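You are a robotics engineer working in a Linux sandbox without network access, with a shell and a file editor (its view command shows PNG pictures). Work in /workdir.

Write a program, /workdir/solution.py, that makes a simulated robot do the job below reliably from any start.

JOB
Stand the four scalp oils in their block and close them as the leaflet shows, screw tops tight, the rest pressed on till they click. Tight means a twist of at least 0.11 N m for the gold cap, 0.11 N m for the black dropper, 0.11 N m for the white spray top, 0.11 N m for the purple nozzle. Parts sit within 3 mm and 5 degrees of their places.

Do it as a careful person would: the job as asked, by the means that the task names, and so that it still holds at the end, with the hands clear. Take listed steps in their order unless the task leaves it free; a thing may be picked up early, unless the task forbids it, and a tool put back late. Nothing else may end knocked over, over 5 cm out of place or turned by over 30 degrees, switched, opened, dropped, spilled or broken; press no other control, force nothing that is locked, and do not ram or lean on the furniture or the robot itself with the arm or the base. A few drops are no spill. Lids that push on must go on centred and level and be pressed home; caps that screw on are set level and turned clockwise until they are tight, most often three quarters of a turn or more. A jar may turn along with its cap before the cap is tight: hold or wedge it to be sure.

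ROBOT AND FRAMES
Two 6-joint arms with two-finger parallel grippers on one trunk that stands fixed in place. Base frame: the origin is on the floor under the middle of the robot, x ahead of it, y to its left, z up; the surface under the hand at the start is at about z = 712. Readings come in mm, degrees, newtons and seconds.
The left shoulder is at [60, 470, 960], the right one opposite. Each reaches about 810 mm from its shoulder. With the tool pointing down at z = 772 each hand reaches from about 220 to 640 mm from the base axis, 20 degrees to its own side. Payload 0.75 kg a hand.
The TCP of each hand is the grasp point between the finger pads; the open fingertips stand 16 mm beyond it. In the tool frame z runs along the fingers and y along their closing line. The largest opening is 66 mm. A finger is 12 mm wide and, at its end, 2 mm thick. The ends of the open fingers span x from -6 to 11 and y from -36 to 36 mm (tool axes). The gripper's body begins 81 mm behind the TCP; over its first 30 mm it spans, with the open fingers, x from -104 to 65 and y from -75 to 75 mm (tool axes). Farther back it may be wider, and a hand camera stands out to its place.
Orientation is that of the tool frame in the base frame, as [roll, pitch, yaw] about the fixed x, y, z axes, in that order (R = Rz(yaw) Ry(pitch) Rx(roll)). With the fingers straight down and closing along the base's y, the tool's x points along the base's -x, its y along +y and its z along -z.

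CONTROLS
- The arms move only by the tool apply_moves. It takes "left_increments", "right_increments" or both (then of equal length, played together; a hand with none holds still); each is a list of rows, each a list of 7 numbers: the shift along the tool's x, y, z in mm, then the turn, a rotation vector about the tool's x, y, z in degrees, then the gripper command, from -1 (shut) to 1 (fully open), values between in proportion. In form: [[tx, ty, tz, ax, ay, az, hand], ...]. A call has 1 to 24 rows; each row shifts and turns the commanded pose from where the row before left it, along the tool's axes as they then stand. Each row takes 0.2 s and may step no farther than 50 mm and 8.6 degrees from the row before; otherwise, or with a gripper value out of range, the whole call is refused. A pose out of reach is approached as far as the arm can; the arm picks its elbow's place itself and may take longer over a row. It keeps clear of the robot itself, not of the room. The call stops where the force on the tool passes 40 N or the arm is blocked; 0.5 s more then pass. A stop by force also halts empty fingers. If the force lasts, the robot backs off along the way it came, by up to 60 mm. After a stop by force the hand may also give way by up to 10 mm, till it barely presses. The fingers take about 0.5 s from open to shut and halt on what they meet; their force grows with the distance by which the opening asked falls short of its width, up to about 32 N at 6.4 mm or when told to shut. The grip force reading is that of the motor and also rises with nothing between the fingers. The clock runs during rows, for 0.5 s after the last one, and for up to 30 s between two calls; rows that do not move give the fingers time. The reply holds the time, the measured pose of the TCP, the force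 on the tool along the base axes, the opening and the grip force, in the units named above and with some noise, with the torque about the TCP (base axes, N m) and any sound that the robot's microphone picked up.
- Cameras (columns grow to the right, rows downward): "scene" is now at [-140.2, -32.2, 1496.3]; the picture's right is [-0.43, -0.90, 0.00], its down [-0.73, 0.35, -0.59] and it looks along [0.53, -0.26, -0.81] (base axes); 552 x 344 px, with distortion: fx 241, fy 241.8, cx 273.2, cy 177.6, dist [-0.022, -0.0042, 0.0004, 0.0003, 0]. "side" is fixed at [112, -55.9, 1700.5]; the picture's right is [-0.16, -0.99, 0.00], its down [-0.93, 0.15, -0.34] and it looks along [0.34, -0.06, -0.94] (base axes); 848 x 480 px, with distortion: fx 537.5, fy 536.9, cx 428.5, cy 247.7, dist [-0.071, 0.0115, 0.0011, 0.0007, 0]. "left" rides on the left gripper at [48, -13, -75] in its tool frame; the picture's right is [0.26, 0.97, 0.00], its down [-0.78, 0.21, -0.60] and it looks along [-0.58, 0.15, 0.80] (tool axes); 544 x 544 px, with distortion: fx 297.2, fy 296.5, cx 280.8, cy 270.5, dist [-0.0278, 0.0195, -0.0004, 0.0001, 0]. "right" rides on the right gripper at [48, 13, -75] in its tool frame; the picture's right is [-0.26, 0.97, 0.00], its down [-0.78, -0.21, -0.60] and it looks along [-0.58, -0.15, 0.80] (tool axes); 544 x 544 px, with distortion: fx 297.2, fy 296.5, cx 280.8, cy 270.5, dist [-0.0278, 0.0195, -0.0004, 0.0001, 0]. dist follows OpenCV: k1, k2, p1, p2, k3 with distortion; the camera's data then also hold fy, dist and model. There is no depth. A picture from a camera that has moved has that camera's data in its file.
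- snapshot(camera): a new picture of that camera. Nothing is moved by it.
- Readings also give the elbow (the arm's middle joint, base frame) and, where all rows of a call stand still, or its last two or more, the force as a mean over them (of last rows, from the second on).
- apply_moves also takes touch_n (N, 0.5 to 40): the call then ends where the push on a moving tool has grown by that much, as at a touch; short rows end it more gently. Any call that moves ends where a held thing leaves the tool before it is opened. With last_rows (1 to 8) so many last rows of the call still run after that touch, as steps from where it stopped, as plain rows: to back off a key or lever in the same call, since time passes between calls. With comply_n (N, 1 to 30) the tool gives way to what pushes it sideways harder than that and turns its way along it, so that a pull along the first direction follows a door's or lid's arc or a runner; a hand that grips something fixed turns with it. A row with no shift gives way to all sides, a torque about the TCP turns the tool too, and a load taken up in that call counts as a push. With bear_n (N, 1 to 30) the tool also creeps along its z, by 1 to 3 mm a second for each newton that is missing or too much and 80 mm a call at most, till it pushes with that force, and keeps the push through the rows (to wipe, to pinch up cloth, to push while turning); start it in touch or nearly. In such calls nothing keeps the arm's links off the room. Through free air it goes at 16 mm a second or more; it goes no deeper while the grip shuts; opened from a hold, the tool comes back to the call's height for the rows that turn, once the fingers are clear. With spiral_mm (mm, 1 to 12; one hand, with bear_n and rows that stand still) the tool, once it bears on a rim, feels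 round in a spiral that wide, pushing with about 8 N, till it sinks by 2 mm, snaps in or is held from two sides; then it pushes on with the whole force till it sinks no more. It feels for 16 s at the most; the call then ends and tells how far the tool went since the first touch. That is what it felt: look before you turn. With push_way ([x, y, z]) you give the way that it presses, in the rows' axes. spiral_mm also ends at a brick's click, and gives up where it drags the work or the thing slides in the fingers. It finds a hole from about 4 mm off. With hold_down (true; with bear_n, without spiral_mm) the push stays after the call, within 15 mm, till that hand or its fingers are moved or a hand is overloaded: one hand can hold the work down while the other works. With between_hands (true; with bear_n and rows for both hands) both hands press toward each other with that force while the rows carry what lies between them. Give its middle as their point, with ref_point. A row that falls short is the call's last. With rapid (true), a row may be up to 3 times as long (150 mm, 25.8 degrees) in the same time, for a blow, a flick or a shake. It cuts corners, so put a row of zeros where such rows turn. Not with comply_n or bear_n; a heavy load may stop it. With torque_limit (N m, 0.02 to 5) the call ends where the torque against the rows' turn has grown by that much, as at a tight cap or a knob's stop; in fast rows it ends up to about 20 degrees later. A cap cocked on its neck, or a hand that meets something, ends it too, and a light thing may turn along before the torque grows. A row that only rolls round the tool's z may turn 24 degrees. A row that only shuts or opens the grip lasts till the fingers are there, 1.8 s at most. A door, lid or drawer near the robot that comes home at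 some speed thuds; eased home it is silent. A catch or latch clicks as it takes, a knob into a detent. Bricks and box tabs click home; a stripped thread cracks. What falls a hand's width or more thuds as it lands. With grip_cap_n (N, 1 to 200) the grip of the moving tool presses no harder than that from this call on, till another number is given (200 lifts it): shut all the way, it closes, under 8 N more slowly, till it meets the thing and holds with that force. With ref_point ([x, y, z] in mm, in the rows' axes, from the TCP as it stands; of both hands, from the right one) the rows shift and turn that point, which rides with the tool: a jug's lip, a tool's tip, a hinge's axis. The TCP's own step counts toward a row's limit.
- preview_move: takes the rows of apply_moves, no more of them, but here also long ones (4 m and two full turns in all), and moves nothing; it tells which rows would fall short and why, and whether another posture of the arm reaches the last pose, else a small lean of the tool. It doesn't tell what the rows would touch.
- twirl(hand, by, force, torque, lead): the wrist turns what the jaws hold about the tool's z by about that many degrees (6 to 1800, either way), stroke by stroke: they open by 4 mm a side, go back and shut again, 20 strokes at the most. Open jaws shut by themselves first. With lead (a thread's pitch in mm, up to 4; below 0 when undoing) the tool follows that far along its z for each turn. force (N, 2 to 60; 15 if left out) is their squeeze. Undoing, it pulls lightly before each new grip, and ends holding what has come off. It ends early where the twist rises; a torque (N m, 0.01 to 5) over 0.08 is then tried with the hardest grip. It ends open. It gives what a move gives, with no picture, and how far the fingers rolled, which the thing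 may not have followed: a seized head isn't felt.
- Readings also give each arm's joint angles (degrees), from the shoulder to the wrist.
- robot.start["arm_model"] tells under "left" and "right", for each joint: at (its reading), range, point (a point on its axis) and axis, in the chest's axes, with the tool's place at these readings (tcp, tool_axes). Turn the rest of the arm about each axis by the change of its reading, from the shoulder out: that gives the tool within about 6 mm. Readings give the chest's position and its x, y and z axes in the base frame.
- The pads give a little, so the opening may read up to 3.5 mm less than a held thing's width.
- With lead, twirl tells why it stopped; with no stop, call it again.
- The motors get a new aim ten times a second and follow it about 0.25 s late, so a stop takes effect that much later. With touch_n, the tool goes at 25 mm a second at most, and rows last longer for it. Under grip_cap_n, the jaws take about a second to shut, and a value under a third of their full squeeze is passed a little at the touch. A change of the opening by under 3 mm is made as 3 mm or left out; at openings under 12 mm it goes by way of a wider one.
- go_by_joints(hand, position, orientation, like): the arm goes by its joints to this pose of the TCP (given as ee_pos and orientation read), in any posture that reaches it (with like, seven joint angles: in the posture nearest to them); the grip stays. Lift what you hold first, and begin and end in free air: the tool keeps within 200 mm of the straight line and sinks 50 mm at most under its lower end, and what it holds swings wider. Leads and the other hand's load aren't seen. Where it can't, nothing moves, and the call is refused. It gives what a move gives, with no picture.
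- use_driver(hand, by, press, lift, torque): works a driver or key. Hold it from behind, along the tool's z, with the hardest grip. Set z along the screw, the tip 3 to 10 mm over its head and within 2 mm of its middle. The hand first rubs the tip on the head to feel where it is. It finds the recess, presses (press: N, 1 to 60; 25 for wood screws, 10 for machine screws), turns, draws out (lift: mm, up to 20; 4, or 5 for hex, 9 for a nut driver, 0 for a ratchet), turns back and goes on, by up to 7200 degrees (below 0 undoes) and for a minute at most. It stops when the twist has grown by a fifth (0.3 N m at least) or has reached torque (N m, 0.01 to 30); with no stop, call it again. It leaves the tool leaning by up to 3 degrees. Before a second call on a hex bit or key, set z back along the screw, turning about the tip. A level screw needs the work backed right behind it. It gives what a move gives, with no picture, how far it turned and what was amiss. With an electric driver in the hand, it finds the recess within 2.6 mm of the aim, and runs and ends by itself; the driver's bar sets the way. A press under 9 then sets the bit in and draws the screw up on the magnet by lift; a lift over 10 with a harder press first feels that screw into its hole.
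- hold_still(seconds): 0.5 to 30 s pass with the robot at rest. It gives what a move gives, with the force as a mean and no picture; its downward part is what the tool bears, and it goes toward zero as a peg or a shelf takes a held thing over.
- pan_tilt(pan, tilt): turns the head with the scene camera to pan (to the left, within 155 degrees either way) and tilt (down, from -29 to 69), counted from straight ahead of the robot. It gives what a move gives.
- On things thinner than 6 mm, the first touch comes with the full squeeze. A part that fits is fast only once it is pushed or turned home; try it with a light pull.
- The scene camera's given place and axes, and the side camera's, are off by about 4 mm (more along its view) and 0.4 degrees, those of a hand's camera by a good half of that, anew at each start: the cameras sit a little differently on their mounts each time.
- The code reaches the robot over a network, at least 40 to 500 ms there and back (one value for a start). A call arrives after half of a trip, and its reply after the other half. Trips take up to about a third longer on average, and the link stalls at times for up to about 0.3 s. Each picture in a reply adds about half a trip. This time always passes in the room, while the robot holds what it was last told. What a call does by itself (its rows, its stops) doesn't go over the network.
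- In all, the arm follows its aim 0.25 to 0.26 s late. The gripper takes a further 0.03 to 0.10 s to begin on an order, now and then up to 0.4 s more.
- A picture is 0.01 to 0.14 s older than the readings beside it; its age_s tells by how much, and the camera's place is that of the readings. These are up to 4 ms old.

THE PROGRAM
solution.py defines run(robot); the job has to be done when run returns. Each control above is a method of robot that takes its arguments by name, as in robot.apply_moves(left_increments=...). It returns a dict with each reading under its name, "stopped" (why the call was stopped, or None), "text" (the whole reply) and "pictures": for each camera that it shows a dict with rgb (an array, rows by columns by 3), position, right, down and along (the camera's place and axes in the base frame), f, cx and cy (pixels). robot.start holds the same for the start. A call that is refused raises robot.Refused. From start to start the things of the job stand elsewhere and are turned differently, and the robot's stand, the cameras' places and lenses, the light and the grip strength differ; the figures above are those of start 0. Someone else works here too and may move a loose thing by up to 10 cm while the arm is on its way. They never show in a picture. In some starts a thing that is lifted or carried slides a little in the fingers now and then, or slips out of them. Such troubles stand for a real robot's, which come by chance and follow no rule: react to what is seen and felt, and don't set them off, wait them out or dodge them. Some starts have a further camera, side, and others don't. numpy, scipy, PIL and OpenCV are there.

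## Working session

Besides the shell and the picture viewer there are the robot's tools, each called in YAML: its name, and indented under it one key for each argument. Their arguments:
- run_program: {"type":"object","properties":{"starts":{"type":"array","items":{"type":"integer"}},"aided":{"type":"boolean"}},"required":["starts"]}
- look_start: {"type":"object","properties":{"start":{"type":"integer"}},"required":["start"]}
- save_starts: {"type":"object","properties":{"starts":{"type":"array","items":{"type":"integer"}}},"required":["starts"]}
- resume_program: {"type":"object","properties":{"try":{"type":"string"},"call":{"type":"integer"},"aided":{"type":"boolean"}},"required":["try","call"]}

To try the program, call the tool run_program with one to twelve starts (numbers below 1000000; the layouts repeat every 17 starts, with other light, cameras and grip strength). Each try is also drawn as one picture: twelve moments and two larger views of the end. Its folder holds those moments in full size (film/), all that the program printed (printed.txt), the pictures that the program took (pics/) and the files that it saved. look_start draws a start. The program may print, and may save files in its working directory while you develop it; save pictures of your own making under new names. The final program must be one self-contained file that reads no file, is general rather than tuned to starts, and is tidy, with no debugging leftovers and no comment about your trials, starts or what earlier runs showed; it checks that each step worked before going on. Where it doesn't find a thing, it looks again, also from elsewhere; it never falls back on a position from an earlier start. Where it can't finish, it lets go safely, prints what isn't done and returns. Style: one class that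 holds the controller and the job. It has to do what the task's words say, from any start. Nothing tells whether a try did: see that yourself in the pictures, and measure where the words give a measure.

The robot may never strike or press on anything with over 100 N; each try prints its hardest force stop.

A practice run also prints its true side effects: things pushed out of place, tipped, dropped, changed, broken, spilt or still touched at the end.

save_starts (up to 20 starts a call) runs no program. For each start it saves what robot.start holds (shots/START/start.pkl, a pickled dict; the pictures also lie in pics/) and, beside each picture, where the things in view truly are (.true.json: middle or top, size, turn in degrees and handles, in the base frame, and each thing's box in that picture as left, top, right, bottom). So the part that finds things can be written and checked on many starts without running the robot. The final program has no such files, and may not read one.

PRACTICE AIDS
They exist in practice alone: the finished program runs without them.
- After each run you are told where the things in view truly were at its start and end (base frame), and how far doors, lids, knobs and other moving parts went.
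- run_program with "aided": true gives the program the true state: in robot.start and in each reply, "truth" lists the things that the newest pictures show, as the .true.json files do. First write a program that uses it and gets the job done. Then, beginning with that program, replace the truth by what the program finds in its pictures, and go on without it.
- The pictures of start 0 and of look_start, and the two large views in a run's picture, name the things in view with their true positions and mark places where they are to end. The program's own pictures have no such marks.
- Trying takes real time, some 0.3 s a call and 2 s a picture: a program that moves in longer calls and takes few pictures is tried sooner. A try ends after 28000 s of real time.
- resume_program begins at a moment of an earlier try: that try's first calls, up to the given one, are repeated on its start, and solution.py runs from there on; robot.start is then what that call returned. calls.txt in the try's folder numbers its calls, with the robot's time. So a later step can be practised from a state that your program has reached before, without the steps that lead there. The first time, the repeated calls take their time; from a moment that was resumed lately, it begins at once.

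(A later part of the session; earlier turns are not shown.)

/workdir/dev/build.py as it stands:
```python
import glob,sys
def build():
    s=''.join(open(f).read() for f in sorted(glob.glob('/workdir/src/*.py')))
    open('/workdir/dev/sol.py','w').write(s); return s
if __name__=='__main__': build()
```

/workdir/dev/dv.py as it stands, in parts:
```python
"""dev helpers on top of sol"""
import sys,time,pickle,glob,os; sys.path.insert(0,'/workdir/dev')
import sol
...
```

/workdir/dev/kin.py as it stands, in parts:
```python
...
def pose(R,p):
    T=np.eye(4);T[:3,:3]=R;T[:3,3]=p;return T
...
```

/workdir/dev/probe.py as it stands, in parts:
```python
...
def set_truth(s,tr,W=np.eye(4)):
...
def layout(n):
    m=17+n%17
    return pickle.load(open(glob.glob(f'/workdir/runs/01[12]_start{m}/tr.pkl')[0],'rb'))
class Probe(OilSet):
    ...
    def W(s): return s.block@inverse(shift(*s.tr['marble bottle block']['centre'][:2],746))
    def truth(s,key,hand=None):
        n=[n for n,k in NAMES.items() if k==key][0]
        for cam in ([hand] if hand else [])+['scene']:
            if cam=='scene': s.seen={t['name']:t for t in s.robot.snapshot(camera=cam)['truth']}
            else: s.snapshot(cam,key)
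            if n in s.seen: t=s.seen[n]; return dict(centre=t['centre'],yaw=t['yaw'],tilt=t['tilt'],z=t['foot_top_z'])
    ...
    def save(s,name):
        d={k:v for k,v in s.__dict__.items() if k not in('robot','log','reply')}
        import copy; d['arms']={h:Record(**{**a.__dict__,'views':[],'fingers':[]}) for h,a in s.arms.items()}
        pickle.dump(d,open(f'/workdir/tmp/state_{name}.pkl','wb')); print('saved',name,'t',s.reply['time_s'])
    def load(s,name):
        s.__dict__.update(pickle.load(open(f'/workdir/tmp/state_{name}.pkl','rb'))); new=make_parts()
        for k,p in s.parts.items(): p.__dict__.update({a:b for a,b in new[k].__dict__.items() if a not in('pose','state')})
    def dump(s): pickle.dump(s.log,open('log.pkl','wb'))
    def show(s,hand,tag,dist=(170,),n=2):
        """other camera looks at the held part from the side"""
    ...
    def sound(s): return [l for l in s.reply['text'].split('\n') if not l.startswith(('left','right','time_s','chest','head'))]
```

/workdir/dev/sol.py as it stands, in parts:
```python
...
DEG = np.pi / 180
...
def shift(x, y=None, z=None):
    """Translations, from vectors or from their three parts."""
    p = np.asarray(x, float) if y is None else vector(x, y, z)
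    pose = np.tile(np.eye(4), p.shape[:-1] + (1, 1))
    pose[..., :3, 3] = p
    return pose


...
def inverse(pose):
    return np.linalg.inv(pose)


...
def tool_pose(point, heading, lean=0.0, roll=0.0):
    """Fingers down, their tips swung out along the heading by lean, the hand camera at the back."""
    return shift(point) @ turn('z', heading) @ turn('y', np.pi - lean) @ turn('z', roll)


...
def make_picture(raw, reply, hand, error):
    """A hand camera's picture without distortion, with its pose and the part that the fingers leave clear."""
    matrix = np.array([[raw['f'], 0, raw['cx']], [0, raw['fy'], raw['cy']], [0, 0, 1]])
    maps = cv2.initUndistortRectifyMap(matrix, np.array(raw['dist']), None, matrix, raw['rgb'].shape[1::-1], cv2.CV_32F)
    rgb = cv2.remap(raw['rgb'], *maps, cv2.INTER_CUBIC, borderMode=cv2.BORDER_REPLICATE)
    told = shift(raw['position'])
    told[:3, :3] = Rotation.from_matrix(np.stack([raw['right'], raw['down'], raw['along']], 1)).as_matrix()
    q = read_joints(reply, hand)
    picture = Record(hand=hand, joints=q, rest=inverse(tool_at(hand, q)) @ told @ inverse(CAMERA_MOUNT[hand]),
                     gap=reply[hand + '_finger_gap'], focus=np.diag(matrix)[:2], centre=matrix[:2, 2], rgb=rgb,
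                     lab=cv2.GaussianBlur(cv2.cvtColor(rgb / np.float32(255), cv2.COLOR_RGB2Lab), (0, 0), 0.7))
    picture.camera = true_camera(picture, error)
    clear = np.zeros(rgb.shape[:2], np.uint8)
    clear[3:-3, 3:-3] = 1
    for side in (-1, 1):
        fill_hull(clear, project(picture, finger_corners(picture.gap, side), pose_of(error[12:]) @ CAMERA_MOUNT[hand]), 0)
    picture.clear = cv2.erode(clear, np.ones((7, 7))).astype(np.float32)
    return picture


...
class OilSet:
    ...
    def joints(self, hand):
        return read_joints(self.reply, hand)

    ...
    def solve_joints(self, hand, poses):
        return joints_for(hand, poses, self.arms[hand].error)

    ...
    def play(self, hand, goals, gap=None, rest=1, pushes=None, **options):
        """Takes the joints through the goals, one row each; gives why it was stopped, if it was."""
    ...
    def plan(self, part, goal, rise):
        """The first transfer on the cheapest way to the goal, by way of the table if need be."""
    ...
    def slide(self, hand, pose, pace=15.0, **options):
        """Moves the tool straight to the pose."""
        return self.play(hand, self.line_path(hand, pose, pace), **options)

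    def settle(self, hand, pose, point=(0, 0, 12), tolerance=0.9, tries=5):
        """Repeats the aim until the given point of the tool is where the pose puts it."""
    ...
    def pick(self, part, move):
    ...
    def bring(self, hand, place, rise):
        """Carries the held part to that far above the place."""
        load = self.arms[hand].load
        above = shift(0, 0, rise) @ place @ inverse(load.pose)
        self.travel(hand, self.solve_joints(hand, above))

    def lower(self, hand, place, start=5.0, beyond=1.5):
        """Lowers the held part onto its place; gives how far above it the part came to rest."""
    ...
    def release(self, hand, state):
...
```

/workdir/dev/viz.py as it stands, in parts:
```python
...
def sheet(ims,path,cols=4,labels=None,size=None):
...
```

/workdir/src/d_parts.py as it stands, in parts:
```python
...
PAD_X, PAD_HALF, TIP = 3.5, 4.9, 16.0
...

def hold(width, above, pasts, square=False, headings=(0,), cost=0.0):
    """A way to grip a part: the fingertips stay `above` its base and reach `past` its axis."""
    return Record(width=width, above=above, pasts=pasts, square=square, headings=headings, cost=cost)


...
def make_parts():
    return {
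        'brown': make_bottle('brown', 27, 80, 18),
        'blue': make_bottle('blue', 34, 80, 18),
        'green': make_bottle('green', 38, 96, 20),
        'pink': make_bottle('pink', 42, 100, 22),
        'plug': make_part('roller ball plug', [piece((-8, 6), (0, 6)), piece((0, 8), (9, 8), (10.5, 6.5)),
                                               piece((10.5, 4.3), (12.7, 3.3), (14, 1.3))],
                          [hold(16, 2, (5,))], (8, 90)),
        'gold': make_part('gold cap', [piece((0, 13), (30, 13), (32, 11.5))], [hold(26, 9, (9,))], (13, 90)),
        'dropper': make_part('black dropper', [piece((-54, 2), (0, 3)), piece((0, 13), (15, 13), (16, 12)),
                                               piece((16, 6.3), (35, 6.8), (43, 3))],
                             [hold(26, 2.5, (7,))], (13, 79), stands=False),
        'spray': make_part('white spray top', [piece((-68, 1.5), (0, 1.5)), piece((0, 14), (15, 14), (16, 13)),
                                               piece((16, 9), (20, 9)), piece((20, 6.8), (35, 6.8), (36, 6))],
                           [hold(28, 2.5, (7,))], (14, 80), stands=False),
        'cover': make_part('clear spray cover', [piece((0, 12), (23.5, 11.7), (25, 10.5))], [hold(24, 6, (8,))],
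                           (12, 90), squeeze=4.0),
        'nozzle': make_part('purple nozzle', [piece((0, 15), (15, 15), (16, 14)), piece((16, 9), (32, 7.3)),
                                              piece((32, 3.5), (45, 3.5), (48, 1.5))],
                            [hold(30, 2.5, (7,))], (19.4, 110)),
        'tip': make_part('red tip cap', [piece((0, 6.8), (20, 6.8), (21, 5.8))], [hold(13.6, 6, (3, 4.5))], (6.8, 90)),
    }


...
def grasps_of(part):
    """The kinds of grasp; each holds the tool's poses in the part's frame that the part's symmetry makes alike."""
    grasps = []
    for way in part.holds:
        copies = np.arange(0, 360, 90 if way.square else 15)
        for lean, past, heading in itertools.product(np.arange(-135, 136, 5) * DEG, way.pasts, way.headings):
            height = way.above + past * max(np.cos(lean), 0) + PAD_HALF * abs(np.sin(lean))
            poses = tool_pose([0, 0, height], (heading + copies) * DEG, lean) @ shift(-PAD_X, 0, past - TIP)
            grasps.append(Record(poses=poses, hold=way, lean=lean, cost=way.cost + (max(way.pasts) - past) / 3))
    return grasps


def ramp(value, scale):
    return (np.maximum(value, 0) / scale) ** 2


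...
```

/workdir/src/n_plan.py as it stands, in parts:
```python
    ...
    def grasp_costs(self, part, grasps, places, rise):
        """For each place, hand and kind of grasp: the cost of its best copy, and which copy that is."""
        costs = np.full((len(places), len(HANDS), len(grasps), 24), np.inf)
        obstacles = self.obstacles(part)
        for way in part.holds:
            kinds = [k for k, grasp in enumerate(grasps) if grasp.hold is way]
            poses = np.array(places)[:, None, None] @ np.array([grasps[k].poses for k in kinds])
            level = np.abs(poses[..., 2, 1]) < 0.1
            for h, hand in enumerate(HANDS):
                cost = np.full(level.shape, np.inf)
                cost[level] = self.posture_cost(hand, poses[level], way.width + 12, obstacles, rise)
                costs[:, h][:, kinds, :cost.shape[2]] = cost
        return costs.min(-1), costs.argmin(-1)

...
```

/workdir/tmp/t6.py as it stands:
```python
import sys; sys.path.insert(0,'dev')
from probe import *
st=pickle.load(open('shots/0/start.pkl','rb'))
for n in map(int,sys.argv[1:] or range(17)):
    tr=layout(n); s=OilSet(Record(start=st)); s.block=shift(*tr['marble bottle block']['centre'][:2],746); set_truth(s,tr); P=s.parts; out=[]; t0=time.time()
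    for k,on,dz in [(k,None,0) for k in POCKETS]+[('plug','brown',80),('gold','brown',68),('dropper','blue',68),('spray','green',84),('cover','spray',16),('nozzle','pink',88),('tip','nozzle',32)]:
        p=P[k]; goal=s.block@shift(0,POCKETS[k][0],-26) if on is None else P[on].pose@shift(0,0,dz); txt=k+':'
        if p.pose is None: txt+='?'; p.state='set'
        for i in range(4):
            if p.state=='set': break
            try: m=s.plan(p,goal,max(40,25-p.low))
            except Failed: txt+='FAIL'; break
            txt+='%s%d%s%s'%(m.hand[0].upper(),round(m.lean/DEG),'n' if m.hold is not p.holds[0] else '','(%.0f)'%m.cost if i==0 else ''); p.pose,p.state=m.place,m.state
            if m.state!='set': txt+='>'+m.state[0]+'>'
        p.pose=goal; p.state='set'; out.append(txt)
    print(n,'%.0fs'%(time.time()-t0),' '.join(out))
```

resume_program:
  try: "010_start5"
  call: 44
  aided: true

```text
start 5: the program ran to its end; ended at 311 s after 114 calls; force stops 0; side effects: oils roll is still touched; oils ball is still touched; picture: runs/013_start5/film.png
truly, at the start (base frame, mm): brown square bottle middle [444.0, 304.0, 752.0], turned 31.0 degrees; blue square bottle middle [570.0, 216.0, 752.0], turned 146.0 degrees; green square bottle middle [618.0, 338.0, 760.0], turned -14.0 degrees; pink square bottle middle [317.0, 157.0, 762.0], turned -107.0 degrees; roller ball plug middle [409.0, -142.0, 795.0], turned 13.0 degrees; gold cap middle [590.0, 107.0, 724.0], turned -65.0 degrees; black dropper middle [422.0, -196.0, 787.0], turned 13.0 degrees; white spray top middle [435.0, -249.0, 776.0], turned 13.0 degrees; clear spray cover middle [313.0, 62.0, 724.0], turned 140.0 degrees; purple nozzle middle [290.0, -161.0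, 723.0], turned -65.0 degrees; red tip cap middle [530.0, -261.0, 719.0], turned 71.0 degrees; dropper stand middle [422.0, -196.0, 752.0], turned -77.0 degrees; marble bottle block middle [446.0, 90.0, 729.0], turned -90.0 degrees; brass leg middle [296.0, -400.0, 765.0], turned 0.0 degrees; brass leg middle [296.0, -450.0, 765.0], turned 0.0 degrees
truly, at the end (base frame, mm): brown square bottle middle [448.0, 185.0, 760.0], turned 0.0 degrees; blue square bottle middle [447.0, 124.0, 760.0], turned -90.0 degrees; green square bottle middle [446.0, 60.0, 768.0], turned 0.0 degrees; pink square bottle middle [446.0, -31.0, 768.0], turned 90.0 degrees; roller ball plug middle [450.0, 184.0, 804.0], turned -44.0 degrees; gold cap middle [590.0, 107.0, 724.0], turned -65.0 degrees; black dropper middle [422.0, -195.0, 787.0], turned 14.0 degrees; white spray top middle [435.0, -249.0, 776.0], turned 14.0 degrees; clear spray cover middle [313.0, 62.0, 724.0], turned 140.0 degrees; purple nozzle middle [290.0, -161.0, 723.0], turned -65.0 degrees; red tip cap middle [530.0, -261.0, 719.0], turned 71.0 degrees; marble bottle block middle [446.0, 90.0, 729.0], turned -90.0 degrees; brass leg middle [296.0, -500.0, 765.0], turned 0.0 degrees; brass leg middle [296.0, -450.0, 765.0], turned 0.0 degrees; brass leg middle [296.0, -550.0, 765.0], turned 0.0 degrees; brass leg middle [296.0, -400.0, 765.0], turned 0.0 degrees
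brown left 0 rest 0.1 [0.4 0.6 6.8]
   {'centre': [446.0, 187.0, 760.0], 'yaw': 0.0, 'tilt': 0, 'z': [720.0, 800.0]}
blue left 10 rest 0.4 [-3.2  2.6  8.5]
   {'centre': [447.0, 124.0, 760.0], 'yaw': -90.0, 'tilt': 0, 'z': [720.0, 800.0]}
green left 10 rest 1.0 [ 0.9 -1.3  9.1]
   {'centre': [446.0, 60.0, 768.0], 'yaw': 0.0, 'tilt': 0, 'z': [720.0, 816.0]}
pink left -20 rest 17.1 [ 2.7 -5.  12.7]
   {'centre': [446.0, -31.0, 768.0], 'yaw': 90.0, 'tilt': 80, 'z': [738.0, 797.0]}
saved bottles t 236.9
plug left -45 15.1 {'centre': [410.0, -143.0, 843.0], 'yaw': 14.0, 'tilt': 0, 'z': [832.0, 855.0]} [ 411.64 -141.3   838.74]
saved plug t 269.5
0.21483011860568627
9 [ 1.83 -0.87 10.95] [-0.2   0.13  1.79] [447.0, 185.0, 816.0] 1 None []
6 [ 1.47 -0.66  7.68] [ 0.83 -0.22  1.63] [447.0, 185.0, 812.0] 1 None []
3 [ 0.79 -0.53  4.  ] [-1.29  0.75  2.37] [446.0, 185.0, 809.0] 0 None []
0 [-0.29 -0.25  1.1 ] [-2.85  1.35  1.75] [445.0, 185.0, 806.0] 0 None []
-3 [-0.35 -0.87 -0.27] [-3.18  2.07  3.39] [445.0, 185.0, 805.0] 0 None []
-6 [ 0.1  -1.44 -0.59] [-4.59  2.67  6.77] [446.0, 184.0, 805.0] 0 None []
-10 [ 1.28 -2.25 -0.64] [-4.36  3.44 10.83] [447.0, 184.0, 804.0] 0 None []
-14 [ 2.17 -2.04 -1.03] [-5.19  4.55 15.42] [448.0, 184.0, 804.0] 0 None []
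-18 [ 2.81 -2.4  -1.64] [-5.89  5.61 19.83] [448.0, 183.0, 804.0] 0 None []
-22 [ 3.18 -2.11 -2.11] [-9.95  8.67 24.75] [448.0, 184.0, 804.0] 1 None ['heard: snap']
-26 [ 3.57 -2.29 -2.27] [-13.92  10.5   29.31] [449.0, 184.0, 804.0] 2 None []
```

View /workdir/runs/013_start5/film.png

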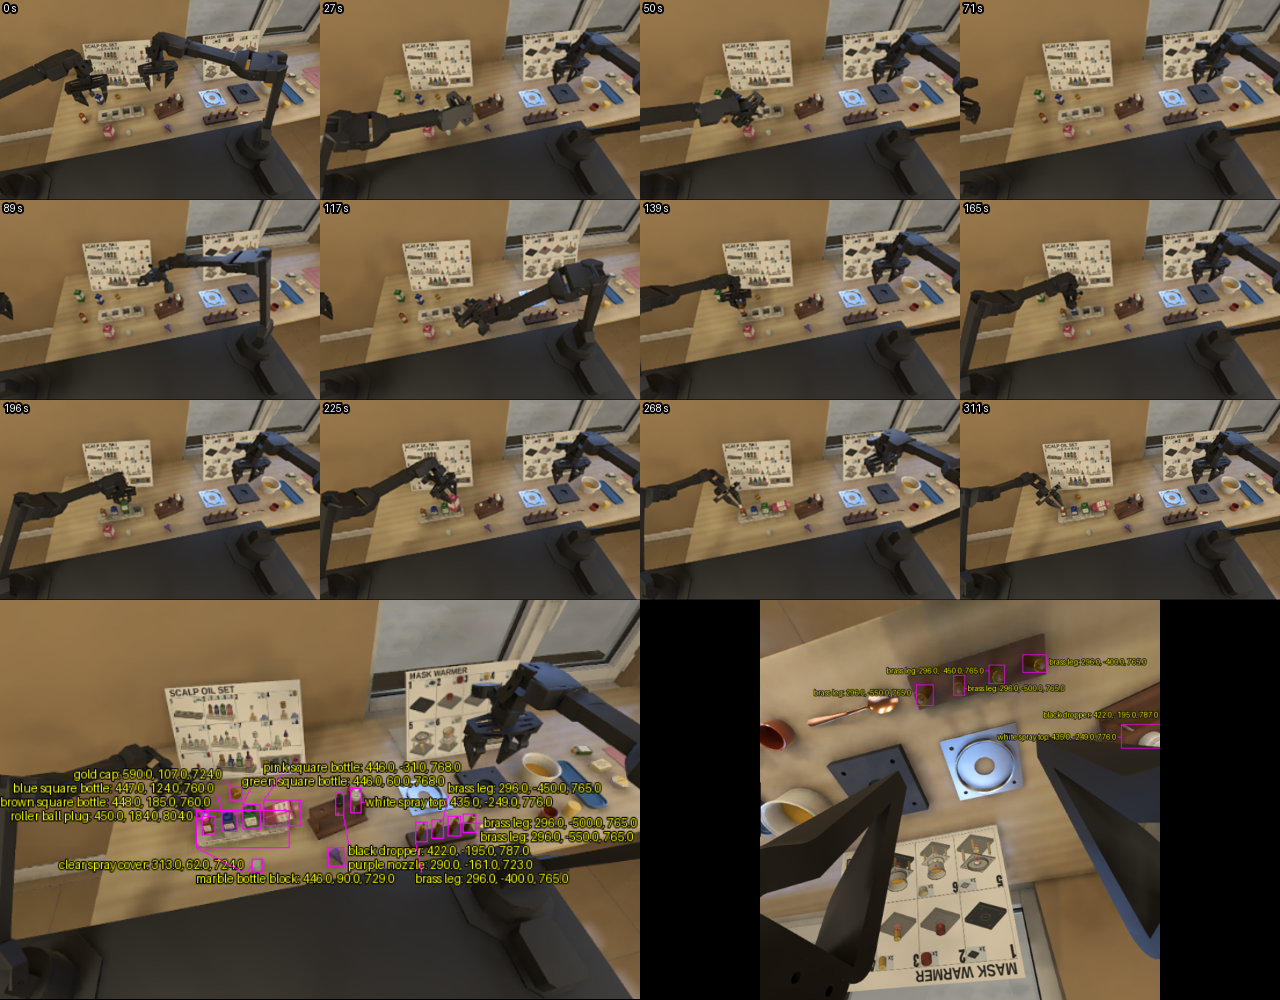

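```bash
cd /workdir && python3 - <<'E'
import sys; sys.path.insert(0,'dev')
from dv import *
L=pickle.load(open('runs/013_start5/log.pkl','rb'))
print([(i,l['tag'],l['hand']) for i,l in enumerate(L)])
sel=[4,5,6,7,10,11,12,13,17,21,23,24]
viz.sheet([L[i]['raw']['rgb'] for i in sel if i<len(L)],'tmp/a.png',4,[f"{i} {L[i]['tag']}" for i in sel if i<len(L)],size=400)
E
```

```text
[(0, 'brown', 'left'), (1, 'brown', 'left'), (2, 'blue', 'left'), (3, 'blue', 'left'), (4, 'green', 'left'), (5, 'green', 'left'), (6, 'pink', 'left'), (7, 'pink', 'left'), (8, 'plug', 'left'), (9, 'plug', 'left'), (10, 'own plug', 'left'), (11, 'side plug', 'right'), (12, 'plug', 'left'), (13, 'plug', 'left'), (14, 'plug', 'left'), (15, 'plug', 'left'), (16, 'plug', 'left'), (17, 'plug', 'left'), (18, 'plug', 'left'), (19, 'plug', 'left'), (20, 'plug', 'left'), (21, 'plug', 'left'), (22, 'plug', 'left'), (23, 'own plug2', 'left'), (24, 'side plug2', 'right')]
```

View /workdir/tmp/a.png

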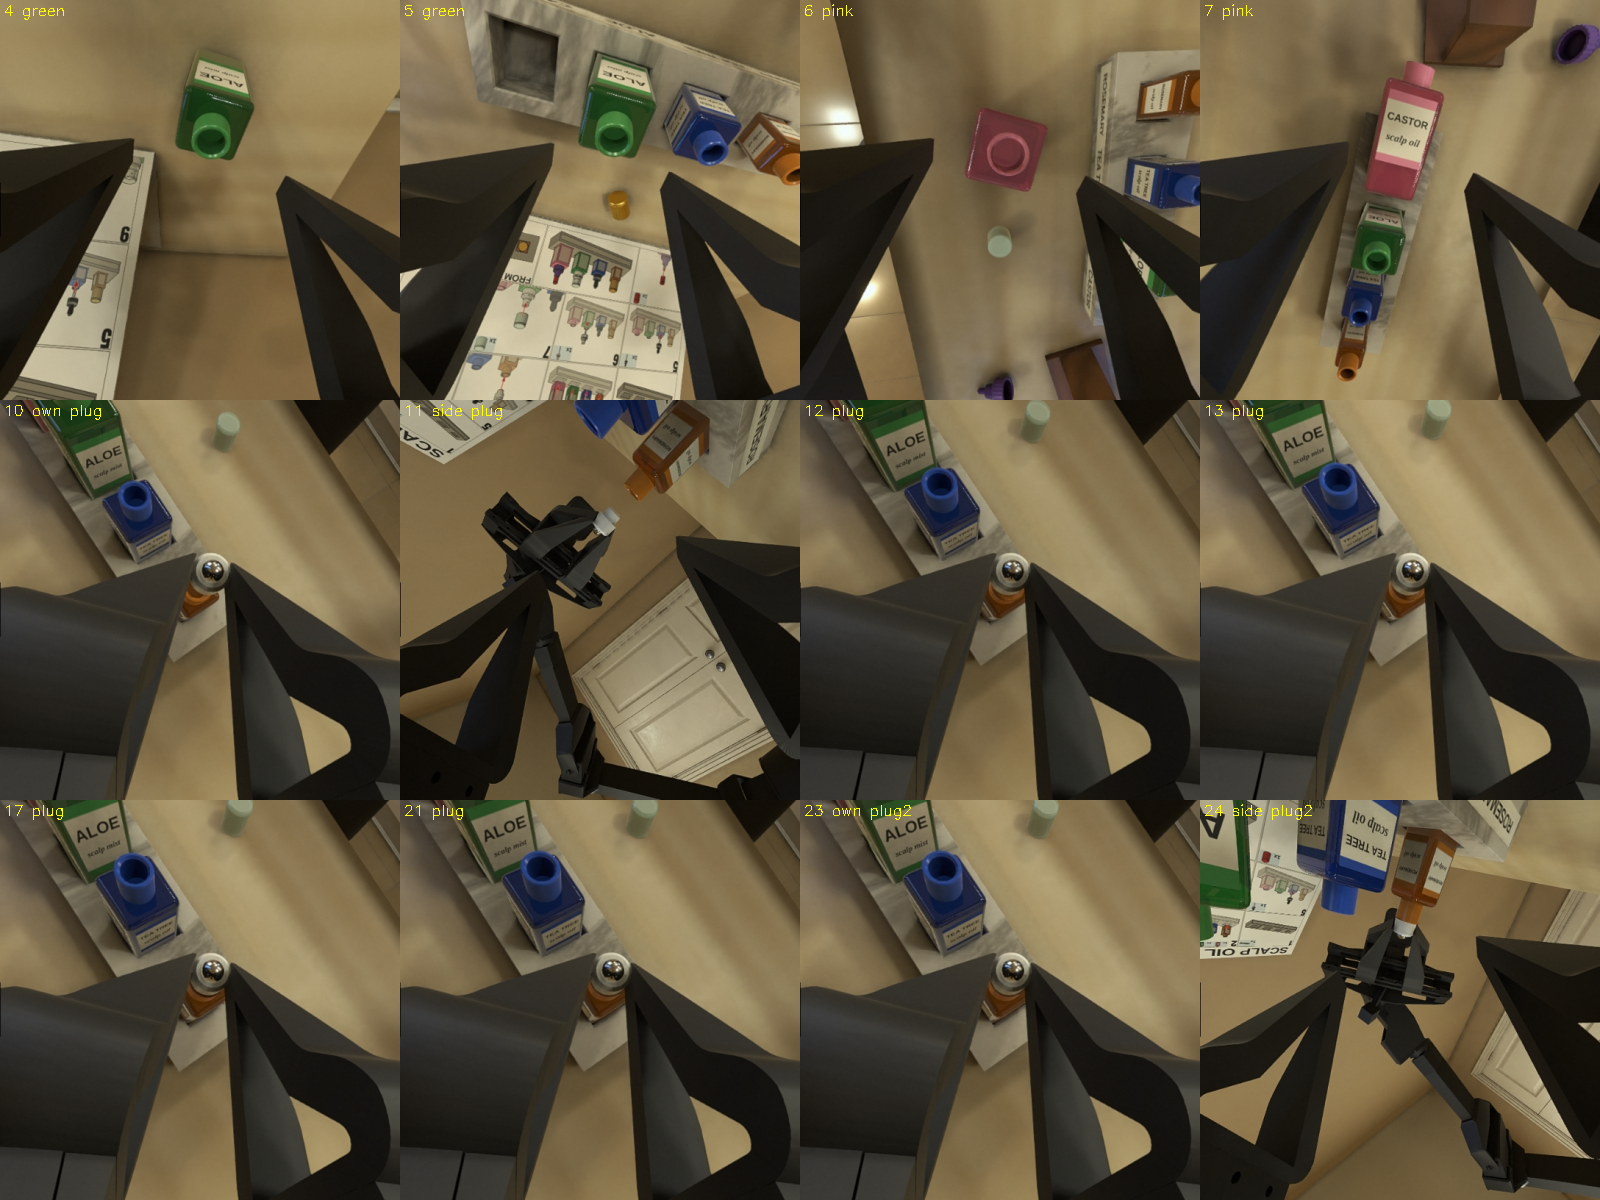

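```bash
cd /workdir && ls runs/013_start5/film; python3 - <<'E'
import cv2,glob
f=sorted(glob.glob('runs/013_start5/film/*'))
im=cv2.imread([x for x in f if '225' in x][0]); print(im.shape); h,w=im.shape[:2]
cv2.imwrite('tmp/b.png',cv2.resize(im[int(h*.2):int(h*.75),int(w*.2):int(w*.6)],None,fx=3,fy=3,interpolation=cv2.INTER_CUBIC))
E
sed -n '75,115p' runs/013_start5/calls.txt | tr '\n' ';'
```

```text
00_0s.png
01_27s.png
02_50s.png
03_71s.png
04_89s.png
05_117s.png
06_139s.png
07_165s.png
08_196s.png
09_225s.png
10_268s.png
11_311s.png
(400, 640, 3)
75 173.9 s apply_moves;76 176.2 s apply_moves;77 176.5 s snapshot;78 181.2 s apply_moves;79 181.5 s snapshot;80 183.1 s apply_moves;81 184.6 s apply_moves;82 185.6 s apply_moves;83 186.7 s apply_moves;84 188.1 s apply_moves;85 190.1 s apply_moves;86 194.0 s apply_moves;87 195.1 s apply_moves;88 196.1 s apply_moves;89 197.1 s apply_moves;90 200.0 s apply_moves;91 201.0 s apply_moves;92 202.4 s apply_moves;93 204.7 s apply_moves;94 205.0 s snapshot;95 209.9 s apply_moves;96 210.2 s snapshot;97 211.8 s apply_moves;98 213.3 s apply_moves;99 214.3 s apply_moves;100 215.4 s apply_moves;101 216.8 s apply_moves;102 218.8 s apply_moves;103 224.6 s apply_moves;104 227.2 s apply_moves;105 228.3 s apply_moves;106 229.4 s apply_moves;107 232.2 s apply_moves;108 233.3 s apply_moves;109 234.7 s apply_moves;110 236.9 s apply_moves;111 237.3 s snapshot;112 239.8 s apply_moves;113 240.2 s snapshot;114 241.8 s apply_moves;115 243.3 s apply_moves;
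```

View /workdir/tmp/b.png

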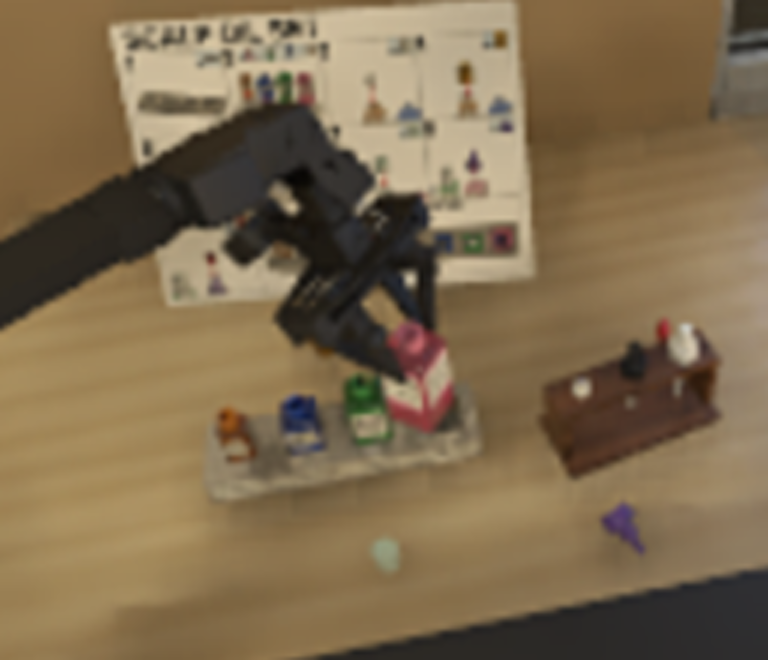

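```bash
cd /workdir && cat > solution.py <<'E'
import sys; sys.path.insert(0,'/workdir/dev')
from probe import *
def run(robot):
    s=Probe(robot); s.load('cal'); P=s.parts
    set_truth(s,layout(5),s.W()); s.fixtures={k:v for k,v in s.fixtures.items() if k!='leaflet'}
    try:
        for k in POCKETS:
            goal=s.block@shift(0,POCKETS[k][0],-26); m=s.plan(P[k],goal,50); h=m.hand
            if k!='pink':
                s.pick(P[k],m); s.bring(m.hand,m.place,40); r=s.lower(m.hand,m.place,start=31); s.release(m.hand,'set'); P[k].pose=m.place; s.truth(k,h); continue
            s.save('three'); s.pick(P[k],m); l=s.arms[h].load
            def rep(tag):
                T=inverse(s.W())@s.tool(h)@l.pose; t=s.truth(k,h); print(tag,(T@[0,0,50,1])[:3],T[:2,2]/DEG,round(np.arctan2(T[1,0],T[0,0])/DEG,1),t['centre'],t['yaw'],t['tilt'],s.reply[h+'_finger_gap'],s.f(h),s.joints(h)/DEG)
            rep('lifted'); s.bring(h,m.place,40); rep('over')
            tool=m.place@inverse(l.pose); foot=(l.pose@[0,0,0,1])[:3]
            s.slide(h,shift(0,0,31)@tool,10,rest=0); print(s.settle(h,shift(0,0,31)@tool,foot)); rep('31')
            for z in (27,24,21,17,12,5,-1):
                s.slide(h,shift(0,0,z)@tool,4); rep(z)
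    finally: s.dump()
E
```

```text
(no output)
```

resume_program:
  try: "010_start5"
  call: 44
  aided: true

```text
start 5: the program ran to its end; ended at 259 s after 93 calls; force stops 0; side effects: oils root is still touched; picture: runs/014_start5/film.png
truly, at the start (base frame, mm): brown square bottle middle [444.0, 304.0, 752.0], turned 31.0 degrees; blue square bottle middle [570.0, 216.0, 752.0], turned 146.0 degrees; green square bottle middle [618.0, 338.0, 760.0], turned -14.0 degrees; pink square bottle middle [317.0, 157.0, 762.0], turned -107.0 degrees; roller ball plug middle [409.0, -142.0, 795.0], turned 13.0 degrees; gold cap middle [590.0, 107.0, 724.0], turned -65.0 degrees; black dropper middle [422.0, -196.0, 787.0], turned 13.0 degrees; white spray top middle [435.0, -249.0, 776.0], turned 13.0 degrees; clear spray cover middle [313.0, 62.0, 724.0], turned 140.0 degrees; purple nozzle middle [290.0, -161.0, 723.0], turned -65.0 degrees; red tip cap middle [530.0, -261.0, 719.0], turned 71.0 degrees; dropper stand middle [422.0, -196.0, 752.0], turned -77.0 degrees; marble bottle block middle [446.0, 90.0, 729.0], turned -90.0 degrees; brass leg middle [296.0, -400.0, 765.0], turned 0.0 degrees; brass leg middle [296.0, -450.0, 765.0], turned 0.0 degrees
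truly, at the end (base frame, mm): brown square bottle middle [446.0, 187.0, 760.0], turned 0.0 degrees; blue square bottle middle [447.0, 124.0, 760.0], turned -90.0 degrees; green square bottle middle [446.0, 61.0, 768.0], turned 0.0 degrees; pink square bottle middle [445.0, -12.0, 790.0], turned 91.0 degrees; roller ball plug middle [409.0, -142.0, 795.0], turned 13.0 degrees; gold cap middle [590.0, 107.0, 724.0], turned -65.0 degrees; black dropper middle [422.0, -196.0, 787.0], turned 13.0 degrees; white spray top middle [435.0, -249.0, 776.0], turned 13.0 degrees; clear spray cover middle [313.0, 62.0, 724.0], turned 140.0 degrees; purple nozzle middle [290.0, -161.0, 723.0], turned -65.0 degrees; red tip cap middle [530.0, -261.0, 719.0], turned 71.0 degrees; marble bottle block middle [446.0, 90.0, 729.0], turned -90.0 degrees; dropper stand middle [422.0, -196.0, 752.0], turned -77.0 degrees; brass leg middle [296.0, -500.0, 765.0], turned 0.0 degrees; brass leg middle [296.0, -450.0, 765.0], turned 0.0 degrees; brass leg middle [296.0, -550.0, 765.0], turned 0.0 degrees
saved three t 213.3
lifted [315.83 158.3  806.48] [0.09 0.09] -107.0 [315.0, 158.0, 807.0] -107.0 0 41.6 [ 0.7 -1.  -4.5] [-59.55  30.31  93.53  18.89  70.85  44.62]
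over [445.81  -2.91 808.18] [-0.   -0.43] 90.2 [445.0, 0.0, 809.0] 90.0 1 41.6 [ 0.3 -1.1  0.7] [ -47.14   50.46   55.14  -12.24   61.32 -126.93]
2.4737043628937334
31 [447.86  -6.52 801.95] [-0.38  0.11] 90.1 [448.0, -4.0, 802.0] 90.0 1 41.6 [ 2.9 -2.6 -2. ] [ -47.2    51.41   54.68  -12.53   60.24 -126.49]
27 [445.12  -4.85 795.53] [ 0.28 -0.16] 90.3 [445.0, -3.0, 796.0] 90.0 1 41.6 [0.6 0.6 3.3] [ -47.19   51.68   55.38  -12.86   59.92 -126.48]
24 [445.46  -5.99 795.2 ] [0.21 0.14] 90.4 [445.0, -3.0, 796.0] 90.0 2 41.6 [-0.1 -0.4  4.6] [ -47.2    51.72   55.44  -13.06   59.54 -126.48]
21 [445.75  -7.11 794.85] [0.14 0.34] 90.6 [445.0, -4.0, 795.0] 90.0 2 41.6 [-2.5  3.5  6.3] [ -47.23   51.81   55.39  -13.17   59.28 -126.54]
17 [445.94  -8.48 793.87] [-0.08  0.54] 90.5 [445.0, -5.0, 795.0] 90.0 4 41.6 [-2.4  1.2  8.1] [ -47.32   51.93   55.4   -13.21   58.87 -126.42]
12 [445.93 -11.16 792.27] [-0.4   0.94] 90.3 [445.0, -7.0, 794.0] 90.0 6 41.6 [-0.6 -0.4  8.6] [ -47.47   52.14   55.41  -13.39   58.17 -126.16]
5 [445.97 -15.   789.95] [-0.72  1.57] 90.4 [445.0, -10.0, 792.0] 91.0 10 41.9 [ 0.4 -2.7 11.7] [ -47.67   52.46   55.43  -13.73   57.13 -126.05]
-1 [445.68 -18.66 787.47] [-1.    2.17] 90.4 [445.0, -12.0, 790.0] 91.0 14 41.9 [ 3.7 -7.  11.8] [ -47.87   52.78   55.48  -14.12   56.15 -125.81]
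```

```bash
cd /workdir && grep -n " 213.3 " runs/014_start5/calls.txt; cat >> dev/probe.py <<'E'
    def key(s,part): return [k for k,p in s.parts.items() if p is part][0]
    def rep(s,h,tag,part=None):
        l=s.arms[h].load; part=part or l.part; t=s.truth(s.key(part),h) or {}
        b=(inverse(s.W())@s.tool(h)@l.pose@[0,0,(part.low+part.high)/2,1])[:3] if l else None
        print(tag,b,t.get('centre'),t.get('yaw'),t.get('tilt'),'gap',s.reply[h+'_finger_gap'],s.reply[h+'_grip_force'],s.f(h),np.array(s.reply[h+'_torque']),s.sound()); return t
    def fix(s,h):
        l=s.arms[h].load; p=l.part; t=s.truth(s.key(p),h); T=s.tool(h)@l.pose
        d=(s.W()@np.r_[t['centre'],1]-T@[0,0,(p.low+p.high)/2,1])[:3]; l.pose=inverse(s.tool(h))@shift(d)@T; return d
    def fetch(s,k,goal,rise):
        p=s.parts[k]
        while True:
            m=s.plan(p,goal,rise); h=m.hand; print('plan',k,h,round(m.lean/DEG),m.state,m.place[:3,3],round(m.cost,1)); s.pick(p,m); s.rep(h,'lifted')
            if m.state=='set': s.bring(h,m.place,rise); return m
            s.bring(h,m.place,30); s.rep(h,'over'); s.fix(h); print('rest',s.lower(h,m.place)); s.rep(h,'down'); s.release(h,m.state); s.rep(h,'free',p)
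    def approach(s,h,place,z):
        l=s.arms[h].load
        for i in range(2):
            T=shift(0,0,z)@place@inverse(l.pose); s.slide(h,T,10,rest=0); s.settle(h,T,(l.pose@[0,0,l.part.low,1])[:3],tolerance=.6)
            if i==0: print('fix',s.fix(h))
        return place@inverse(l.pose)
    def press(s,h,tool,forces):
        q=s.solve_joints(h,tool)
        for F in forces:
            s.arms[h].way=np.clip((s.solve_joints(h,shift(0,0,-1)@tool)-q)/(0.03*DEG),-1,1)
            st=s.play(h,[q],pushes=[(0,0,-F)],rest=2); s.rep(h,'press %d'%F)
            if 'snap' in s.reply['text'] or 'click' in s.reply['text'] or st: break
E
cat > solution.py <<'E'
import sys; sys.path.insert(0,'/workdir/dev')
from probe import *
def run(robot):
    s=Probe(robot); s.load('three'); P=s.parts
    try:
        m=s.fetch('pink',s.block@shift(0,-96,-26),40); h=m.hand; s.approach(h,m.place,31); print(s.lower(h,m.place,31)); s.release(h,'set'); P['pink'].pose=m.place; s.rep(h,'pink',P['pink'])
        s.save('bottles')
        m=s.fetch('plug',P['brown'].pose@shift(0,0,80),25); h=m.hand; T=s.approach(h,m.place,12); s.slide(h,T,4); s.rep(h,'in')
        s.press(h,T,(5,10,15,20,25,30)); s.release(h,'set'); P['plug'].pose=m.place; s.rep(h,'plug',P['plug']); s.save('plug')
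        m=s.fetch('gold',P['brown'].pose@shift(0,0,68),40); h=m.hand; T=s.approach(h,m.place,30); s.show(h,'gold')
        for z in (20,14,10,7,4,1,-2):
            s.slide(h,shift(0,0,z)@T,4); s.rep(h,z)
        s.show(h,'gold2'); s.m=m; s.save('gold')
    finally: s.dump()
E
```

```text
101:101 213.3 s apply_moves
```

resume_program:
  try: "014_start5"
  call: 101
  aided: true

```text
start 5: the program crashed; ended at 309 s after 73 calls; force stops 0; side effects: none; picture: runs/015_start5/film.png
truly, at the start (base frame, mm): brown square bottle middle [444.0, 304.0, 752.0], turned 31.0 degrees; blue square bottle middle [570.0, 216.0, 752.0], turned 146.0 degrees; green square bottle middle [618.0, 338.0, 760.0], turned -14.0 degrees; pink square bottle middle [317.0, 157.0, 762.0], turned -107.0 degrees; roller ball plug middle [409.0, -142.0, 795.0], turned 13.0 degrees; gold cap middle [590.0, 107.0, 724.0], turned -65.0 degrees; black dropper middle [422.0, -196.0, 787.0], turned 13.0 degrees; white spray top middle [435.0, -249.0, 776.0], turned 13.0 degrees; clear spray cover middle [313.0, 62.0, 724.0], turned 140.0 degrees; purple nozzle middle [290.0, -161.0, 723.0], turned -65.0 degrees; red tip cap middle [530.0, -261.0, 719.0], turned 71.0 degrees; dropper stand middle [422.0, -196.0, 752.0], turned -77.0 degrees; marble bottle block middle [446.0, 90.0, 729.0], turned -90.0 degrees; brass leg middle [296.0, -400.0, 765.0], turned 0.0 degrees; brass leg middle [296.0, -450.0, 765.0], turned 0.0 degrees
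truly, at the end (base frame, mm): brown square bottle middle [446.0, 187.0, 760.0], turned 0.0 degrees; blue square bottle middle [447.0, 124.0, 760.0], turned -90.0 degrees; green square bottle middle [446.0, 61.0, 768.0], turned 0.0 degrees; pink square bottle middle [445.0, -5.0, 770.0], turned 90.0 degrees; roller ball plug middle [446.0, 186.0, 805.0], turned -44.0 degrees; gold cap middle [590.0, 107.0, 724.0], turned -65.0 degrees; black dropper middle [422.0, -195.0, 787.0], turned 14.0 degrees; white spray top middle [435.0, -248.0, 776.0], turned 14.0 degrees; clear spray cover middle [313.0, 62.0, 724.0], turned 140.0 degrees; purple nozzle middle [290.0, -161.0, 723.0], turned -65.0 degrees; red tip cap middle [530.0, -261.0, 719.0], turned 71.0 degrees; marble bottle block middle [446.0, 90.0, 729.0], turned -90.0 degrees; brass leg middle [296.0, -500.0, 765.0], turned 0.0 degrees; brass leg middle [296.0, -450.0, 765.0], turned 0.0 degrees; brass leg middle [296.0, -550.0, 765.0], turned 0.0 degrees; brass leg middle [296.0, -400.0, 765.0], turned 0.0 degrees
plan pink left -20 set [447.28  -5.27 720.  ] 4.4
lifted [316.64 157.65 806.66] [317.0, 157.0, 806.0] -107.0 0 gap 41.6 19.3 [ 0.3 -0.8 -4.1] [-0.09 -0.08 -0.06] []
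fix [-0.16  1.59 -0.02]
0.19251631043312045
pink None [445.0, -5.0, 770.0] 90.0 0 gap 53.8 0.1 [ 1.4 -1.2 -3. ] [-0.09 -0.09  0.06] []
saved bottles t 258.0
plan plug left -45 set [447.66 186.73 800.  ] 6.0
lifted [ 408.96 -142.68  840.86] [408.0, -143.0, 843.0] 13.0 3 gap 15.1 17.7 [ 1.2 -1.6 -2.8] [-0.1  -0.02  0.1 ] []
fix [-0.22 -0.9   1.84]
in [444.86 186.31 804.9 ] [445.0, 186.0, 805.0] -44.0 3 gap 15.1 17.2 [-4.3  1.8  4.1] [ 0.03  0.03 -0.07] []
press 5 [445.44 186.22 804.65] [445.0, 186.0, 804.0] -44.0 3 gap 15.1 17.9 [-1.27  0.86  5.3 ] [-0.01  0.21 -0.09] []
press 10 [445.83 185.82 803.97] [446.0, 186.0, 804.0] -44.0 0 gap 15.1 16.6 [ 3.08 -0.67  9.65] [-0.07  0.19 -0.11] []
press 15 [445.92 185.92 803.95] [446.0, 186.0, 804.0] -44.0 0 gap 15.1 16.4 [-2.76  0.56 11.16] [-0.17  0.07  0.09] []
press 20 [446.24 185.86 803.82] [446.0, 186.0, 804.0] -44.0 1 gap 15.1 16.8 [-0.46  0.   14.48] [-0.14  0.08  0.06] []
press 25 [446.27 185.84 803.74] [446.0, 186.0, 804.0] -44.0 1 gap 15.1 16.7 [-1.39  0.69 18.69] [-0.17  0.17  0.01] []
press 30 [446.31 185.83 803.61] [446.0, 186.0, 804.0] -44.0 1 gap 15.1 17.3 [-2.31  0.64 22.49] [-0.2   0.2   0.03] []
plug None [446.0, 186.0, 805.0] -44.0 0 gap 28.1 0.0 [ 0.3 -1.1 -1.8] [-0.05 -0.1   0.06] []
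saved plug t 308.3
Traceback (most recent call last):
  File "solution.py", line 10, in run
    m=s.fetch('gold',P['brown'].pose@shift(0,0,68),40); h=m.hand; T=s.approach(h,m.place,30); s.show(h,'gold')
  File "/workdir/dev/probe.py", line 87, in fetch
    m=s.plan(p,goal,rise); h=m.hand; print('plan',k,h,round(m.lean/DEG),m.state,m.place[:3,3],round(m.cost,1)); s.pick(p,m); s.rep(h,'lifted')
  File "/workdir/dev/sol.py", line 817, in plan
    raise Failed(f'no way was found to move the {part.name}')
sol.Failed: no way was found to move the gold cap
```

```bash
cd /workdir && python3 - <<'E'
s=open('src/d_parts.py').read()
s=s.replace('''def hold(width, above, pasts, square=False, headings=(0,), cost=0.0):
    """A way to grip a part: the fingertips stay `above` its base and reach `past` its axis."""
    return Record(width=width, above=above, pasts=pasts, square=square, headings=headings, cost=cost)
''','''def hold(width, above, pasts, square=False, headings=(0,), cost=0.0, ends=False):
    """A way to grip a part, by its sides or its ends: the fingertips stay `above` its base and reach `past` its axis."""
    return Record(width=width, above=above, pasts=pasts, square=square, headings=headings, cost=cost, ends=ends)


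def by_ends(length, middle, past):
    return hold(length, middle, (past,), cost=2.0, ends=True)
''')
s=s.replace("[hold(26, 9, (9,))], (13, 90)),","\n                          [hold(26, 9, (9, 5)), by_ends(32, 16, 3)], (13, 90)),").replace("(32, 11.5))], \n","(32, 11.5))],\n")
s=s.replace("[hold(26, 2.5, (7,))], (13, 79)","[hold(26, 2.5, (7, 4.5)), hold(13.4, 22, (6,), cost=2.5)], (13, 79)")
s=s.replace("[hold(28, 2.5, (7,))], (14, 80)","[hold(28, 2.5, (7, 4.5)), hold(13.6, 22, (6,), cost=2.5)], (14, 80)")
s=s.replace("[hold(24, 6, (8,))],\n                           (12, 90)","\n                           [hold(24, 6, (8, 5)), by_ends(25, 12.5, 3)], (12, 90)").replace("(25, 10.5))], \n","(25, 10.5))],\n")
s=s.replace("[hold(30, 2.5, (7,))]","[hold(30, 2.5, (7, 4.5))]")
s=s.replace("[hold(13.6, 6, (3, 4.5))], (6.8, 90)),","\n                         [hold(13.6, 6, (4.5, 3)), by_ends(21, 10.5, 1)], (6.8, 90)),").replace("(21, 5.8))], \n","(21, 5.8))],\n")
s=s.replace('''        for lean, past, heading in itertools.product(np.arange(-135, 136, 5) * DEG, way.pasts, way.headings):
            height = way.above + past * max(np.cos(lean), 0) + PAD_HALF * abs(np.sin(lean))
            poses = tool_pose([0, 0, height], (heading + copies) * DEG, lean) @ shift(-PAD_X, 0, past - TIP)
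''','''        leans = np.array([-90, 90] if way.ends else range(-135, 136, 5)) * DEG
        for lean, past, heading in itertools.product(leans, way.pasts, way.headings):
            height = way.above + (0 if way.ends else past * max(np.cos(lean), 0) + PAD_HALF * abs(np.sin(lean)))
            poses = (tool_pose([0, 0, height], (heading + copies) * DEG, lean, way.ends * np.pi / 2)
                     @ shift(-PAD_X, 0, past - TIP))
''')
open('src/d_parts.py','w').write(s)
s=open('src/n_plan.py').read()
s=s.replace('''            level = np.abs(poses[..., 2, 1]) < 0.1
''','''            slant = np.abs(poses[..., 2, 1])
            level = slant < (0.1 if part.square else 0.3)
''').replace('''                costs[:, h][:, kinds, :cost.shape[2]] = cost
''','''                costs[:, h][:, kinds, :cost.shape[2]] = cost + ramp(slant, 0.2)
''')
open('src/n_plan.py','w').write(s)
E
python3 dev/build.py; (python3 tmp/t6.py 0 1 2 3 4 5 6 7 8 > tmp/o1.txt & python3 tmp/t6.py 9 10 11 12 13 14 15 16 > tmp/o2.txt; wait; cat tmp/o1.txt tmp/o2.txt)
```

```text
0 49s brown:L-30(5) blue:L-40n(10) green:R40(6) pink:R-55n(13) plug:R-50(9) gold:R-50(9) dropper:R-40(6) spray:R-30(5) cover:R-30(5) nozzle:R110(10)>l>R-60 tip:R-90(7)
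1 6s brown:L0(4) blue:L-5(4) green:L-15(4) pink:L35(5) plug:R-20(8)>s>L0 gold:L-45(5) dropper:R-50n(11) spray:R-40(5) cover:R-40(5) nozzle:L-55(7) tip:R55(6)
2 26s brown:L-5(4) blue:L0(4) green:L0(4) pink:L-10(4) plug:L-30(5) gold:L55(6) dropper:L-45(6) spray:R-40(5) cover:L-25(5) nozzle:R-70(8) tip:R115(11)>l>R-60
3 48s brown:L-5(4) blue:L-5(4) green:L0(4) pink:L0(4) plug:L-35(5) gold:R-40(9)>s>L0 dropper:L-50(7) spray:R55(9) cover:R50(8) nozzle:L125(12)>l>L-60 tip:R-40(7)
4 7s brown:L0(4) blue:L-10(4) green:L-15(4) pink:L-35(5) plug:R-15(8)>s>L-15 gold:L-45(6) dropper:R-50n(11) spray:R-40(5) cover:L-15(4) nozzle:R-70(8) tip:L-80(6)
5 30s brown:L0(4) blue:L5(4) green:L10(4) pink:L-20(4) plug:L-45(6) gold:L-60(9) dropper:R40(8) spray:R30(5) cover:L-5(4) nozzle:R-70(6) tip:R-80(6)
6 45s brown:L0(4) blue:L-15(4) green:L-30(5) pink:L-35n(7) plug:R0(8)>s>L0 gold:R-85(9)>l>L-50 dropper:R40(6) spray:R-30(5) cover:R30(5) nozzle:FAIL tip:L-75(6)
7 31s brown:L0(4) blue:L0(4) green:L-35(5) pink:L-10(4) plug:L-20(5) gold:FAIL dropper:L35(5) spray:R-40(5) cover:FAIL nozzle:L-60(6) tip:R-85(7)
8 48s brown:L0(4) blue:L0(4) green:L-25(4) pink:L-20(4) plug:R-10(8)>s>L0 gold:R100(10)>l>L-50 dropper:R40(8) spray:R30(5) cover:R30(5) nozzle:R-110(10)>l>R-60 tip:R-85(7)
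9 49s brown:L0(4) blue:L0(4) green:L0(4) pink:L0(4) plug:L-30(5) gold:L85(7) dropper:L-40(5) spray:L50(9) cover:FAIL nozzle:L-115(10)>l>L-60 tip:R-90n(15)>l>L-60
10 29s brown:L5(4) blue:L0(4) green:L-5(4) pink:L-20(4) plug:R-20(9)>s>L0 gold:FAIL dropper:R40(8) spray:R30(5) cover:R30(5) nozzle:R-60(6) tip:R-80(6)
11 33s brown:L0(4) blue:L-15(4) green:L-30(5) pink:L-40n(8) plug:R-35(5) gold:R-95(9)>l>L50 dropper:R25(4) spray:R-10(4) cover:FAIL nozzle:R-65(6) tip:R-55(6)
12 27s brown:L0(4) blue:L-5(4) green:L-20(4) pink:L-10(4) plug:L40(6) gold:L-60(6) dropper:L55(11) spray:R-40(5) cover:L-30(5) nozzle:L-60(6) tip:L-105(11)>l>L-60
13 22s brown:L15(4) blue:L-15(4) green:L-30(5) pink:L-40n(8) plug:R-35(5) gold:R50(6) dropper:R25(4) spray:R-10(4) cover:L25(5) nozzle:R-80(10) tip:R-55(6)
14 50s brown:L0(4) blue:L-15(4) green:L0(4) pink:L-10(4) plug:L-40(5) gold:R90(10)>l>L-50 dropper:L-50(8) spray:R-40(5) cover:L15(4) nozzle:L-110(10)>l>L-60 tip:R-65(7)
15 25s brown:L-25(5) blue:R-35(5) green:R-10(4) pink:R35(5) plug:R-30(5) gold:R-65(6) dropper:R-20(4) spray:R-10(4) cover:R25(5) nozzle:R-65(6) tip:R-95(9)
16 25s brown:L-10(4) blue:L-30(5) green:L45(7) pink:R30(5) plug:R-40(6) gold:L-55(6) dropper:R30(5) spray:R-20(4) cover:R-20(4) nozzle:R-60(8) tip:R-90(11)
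```

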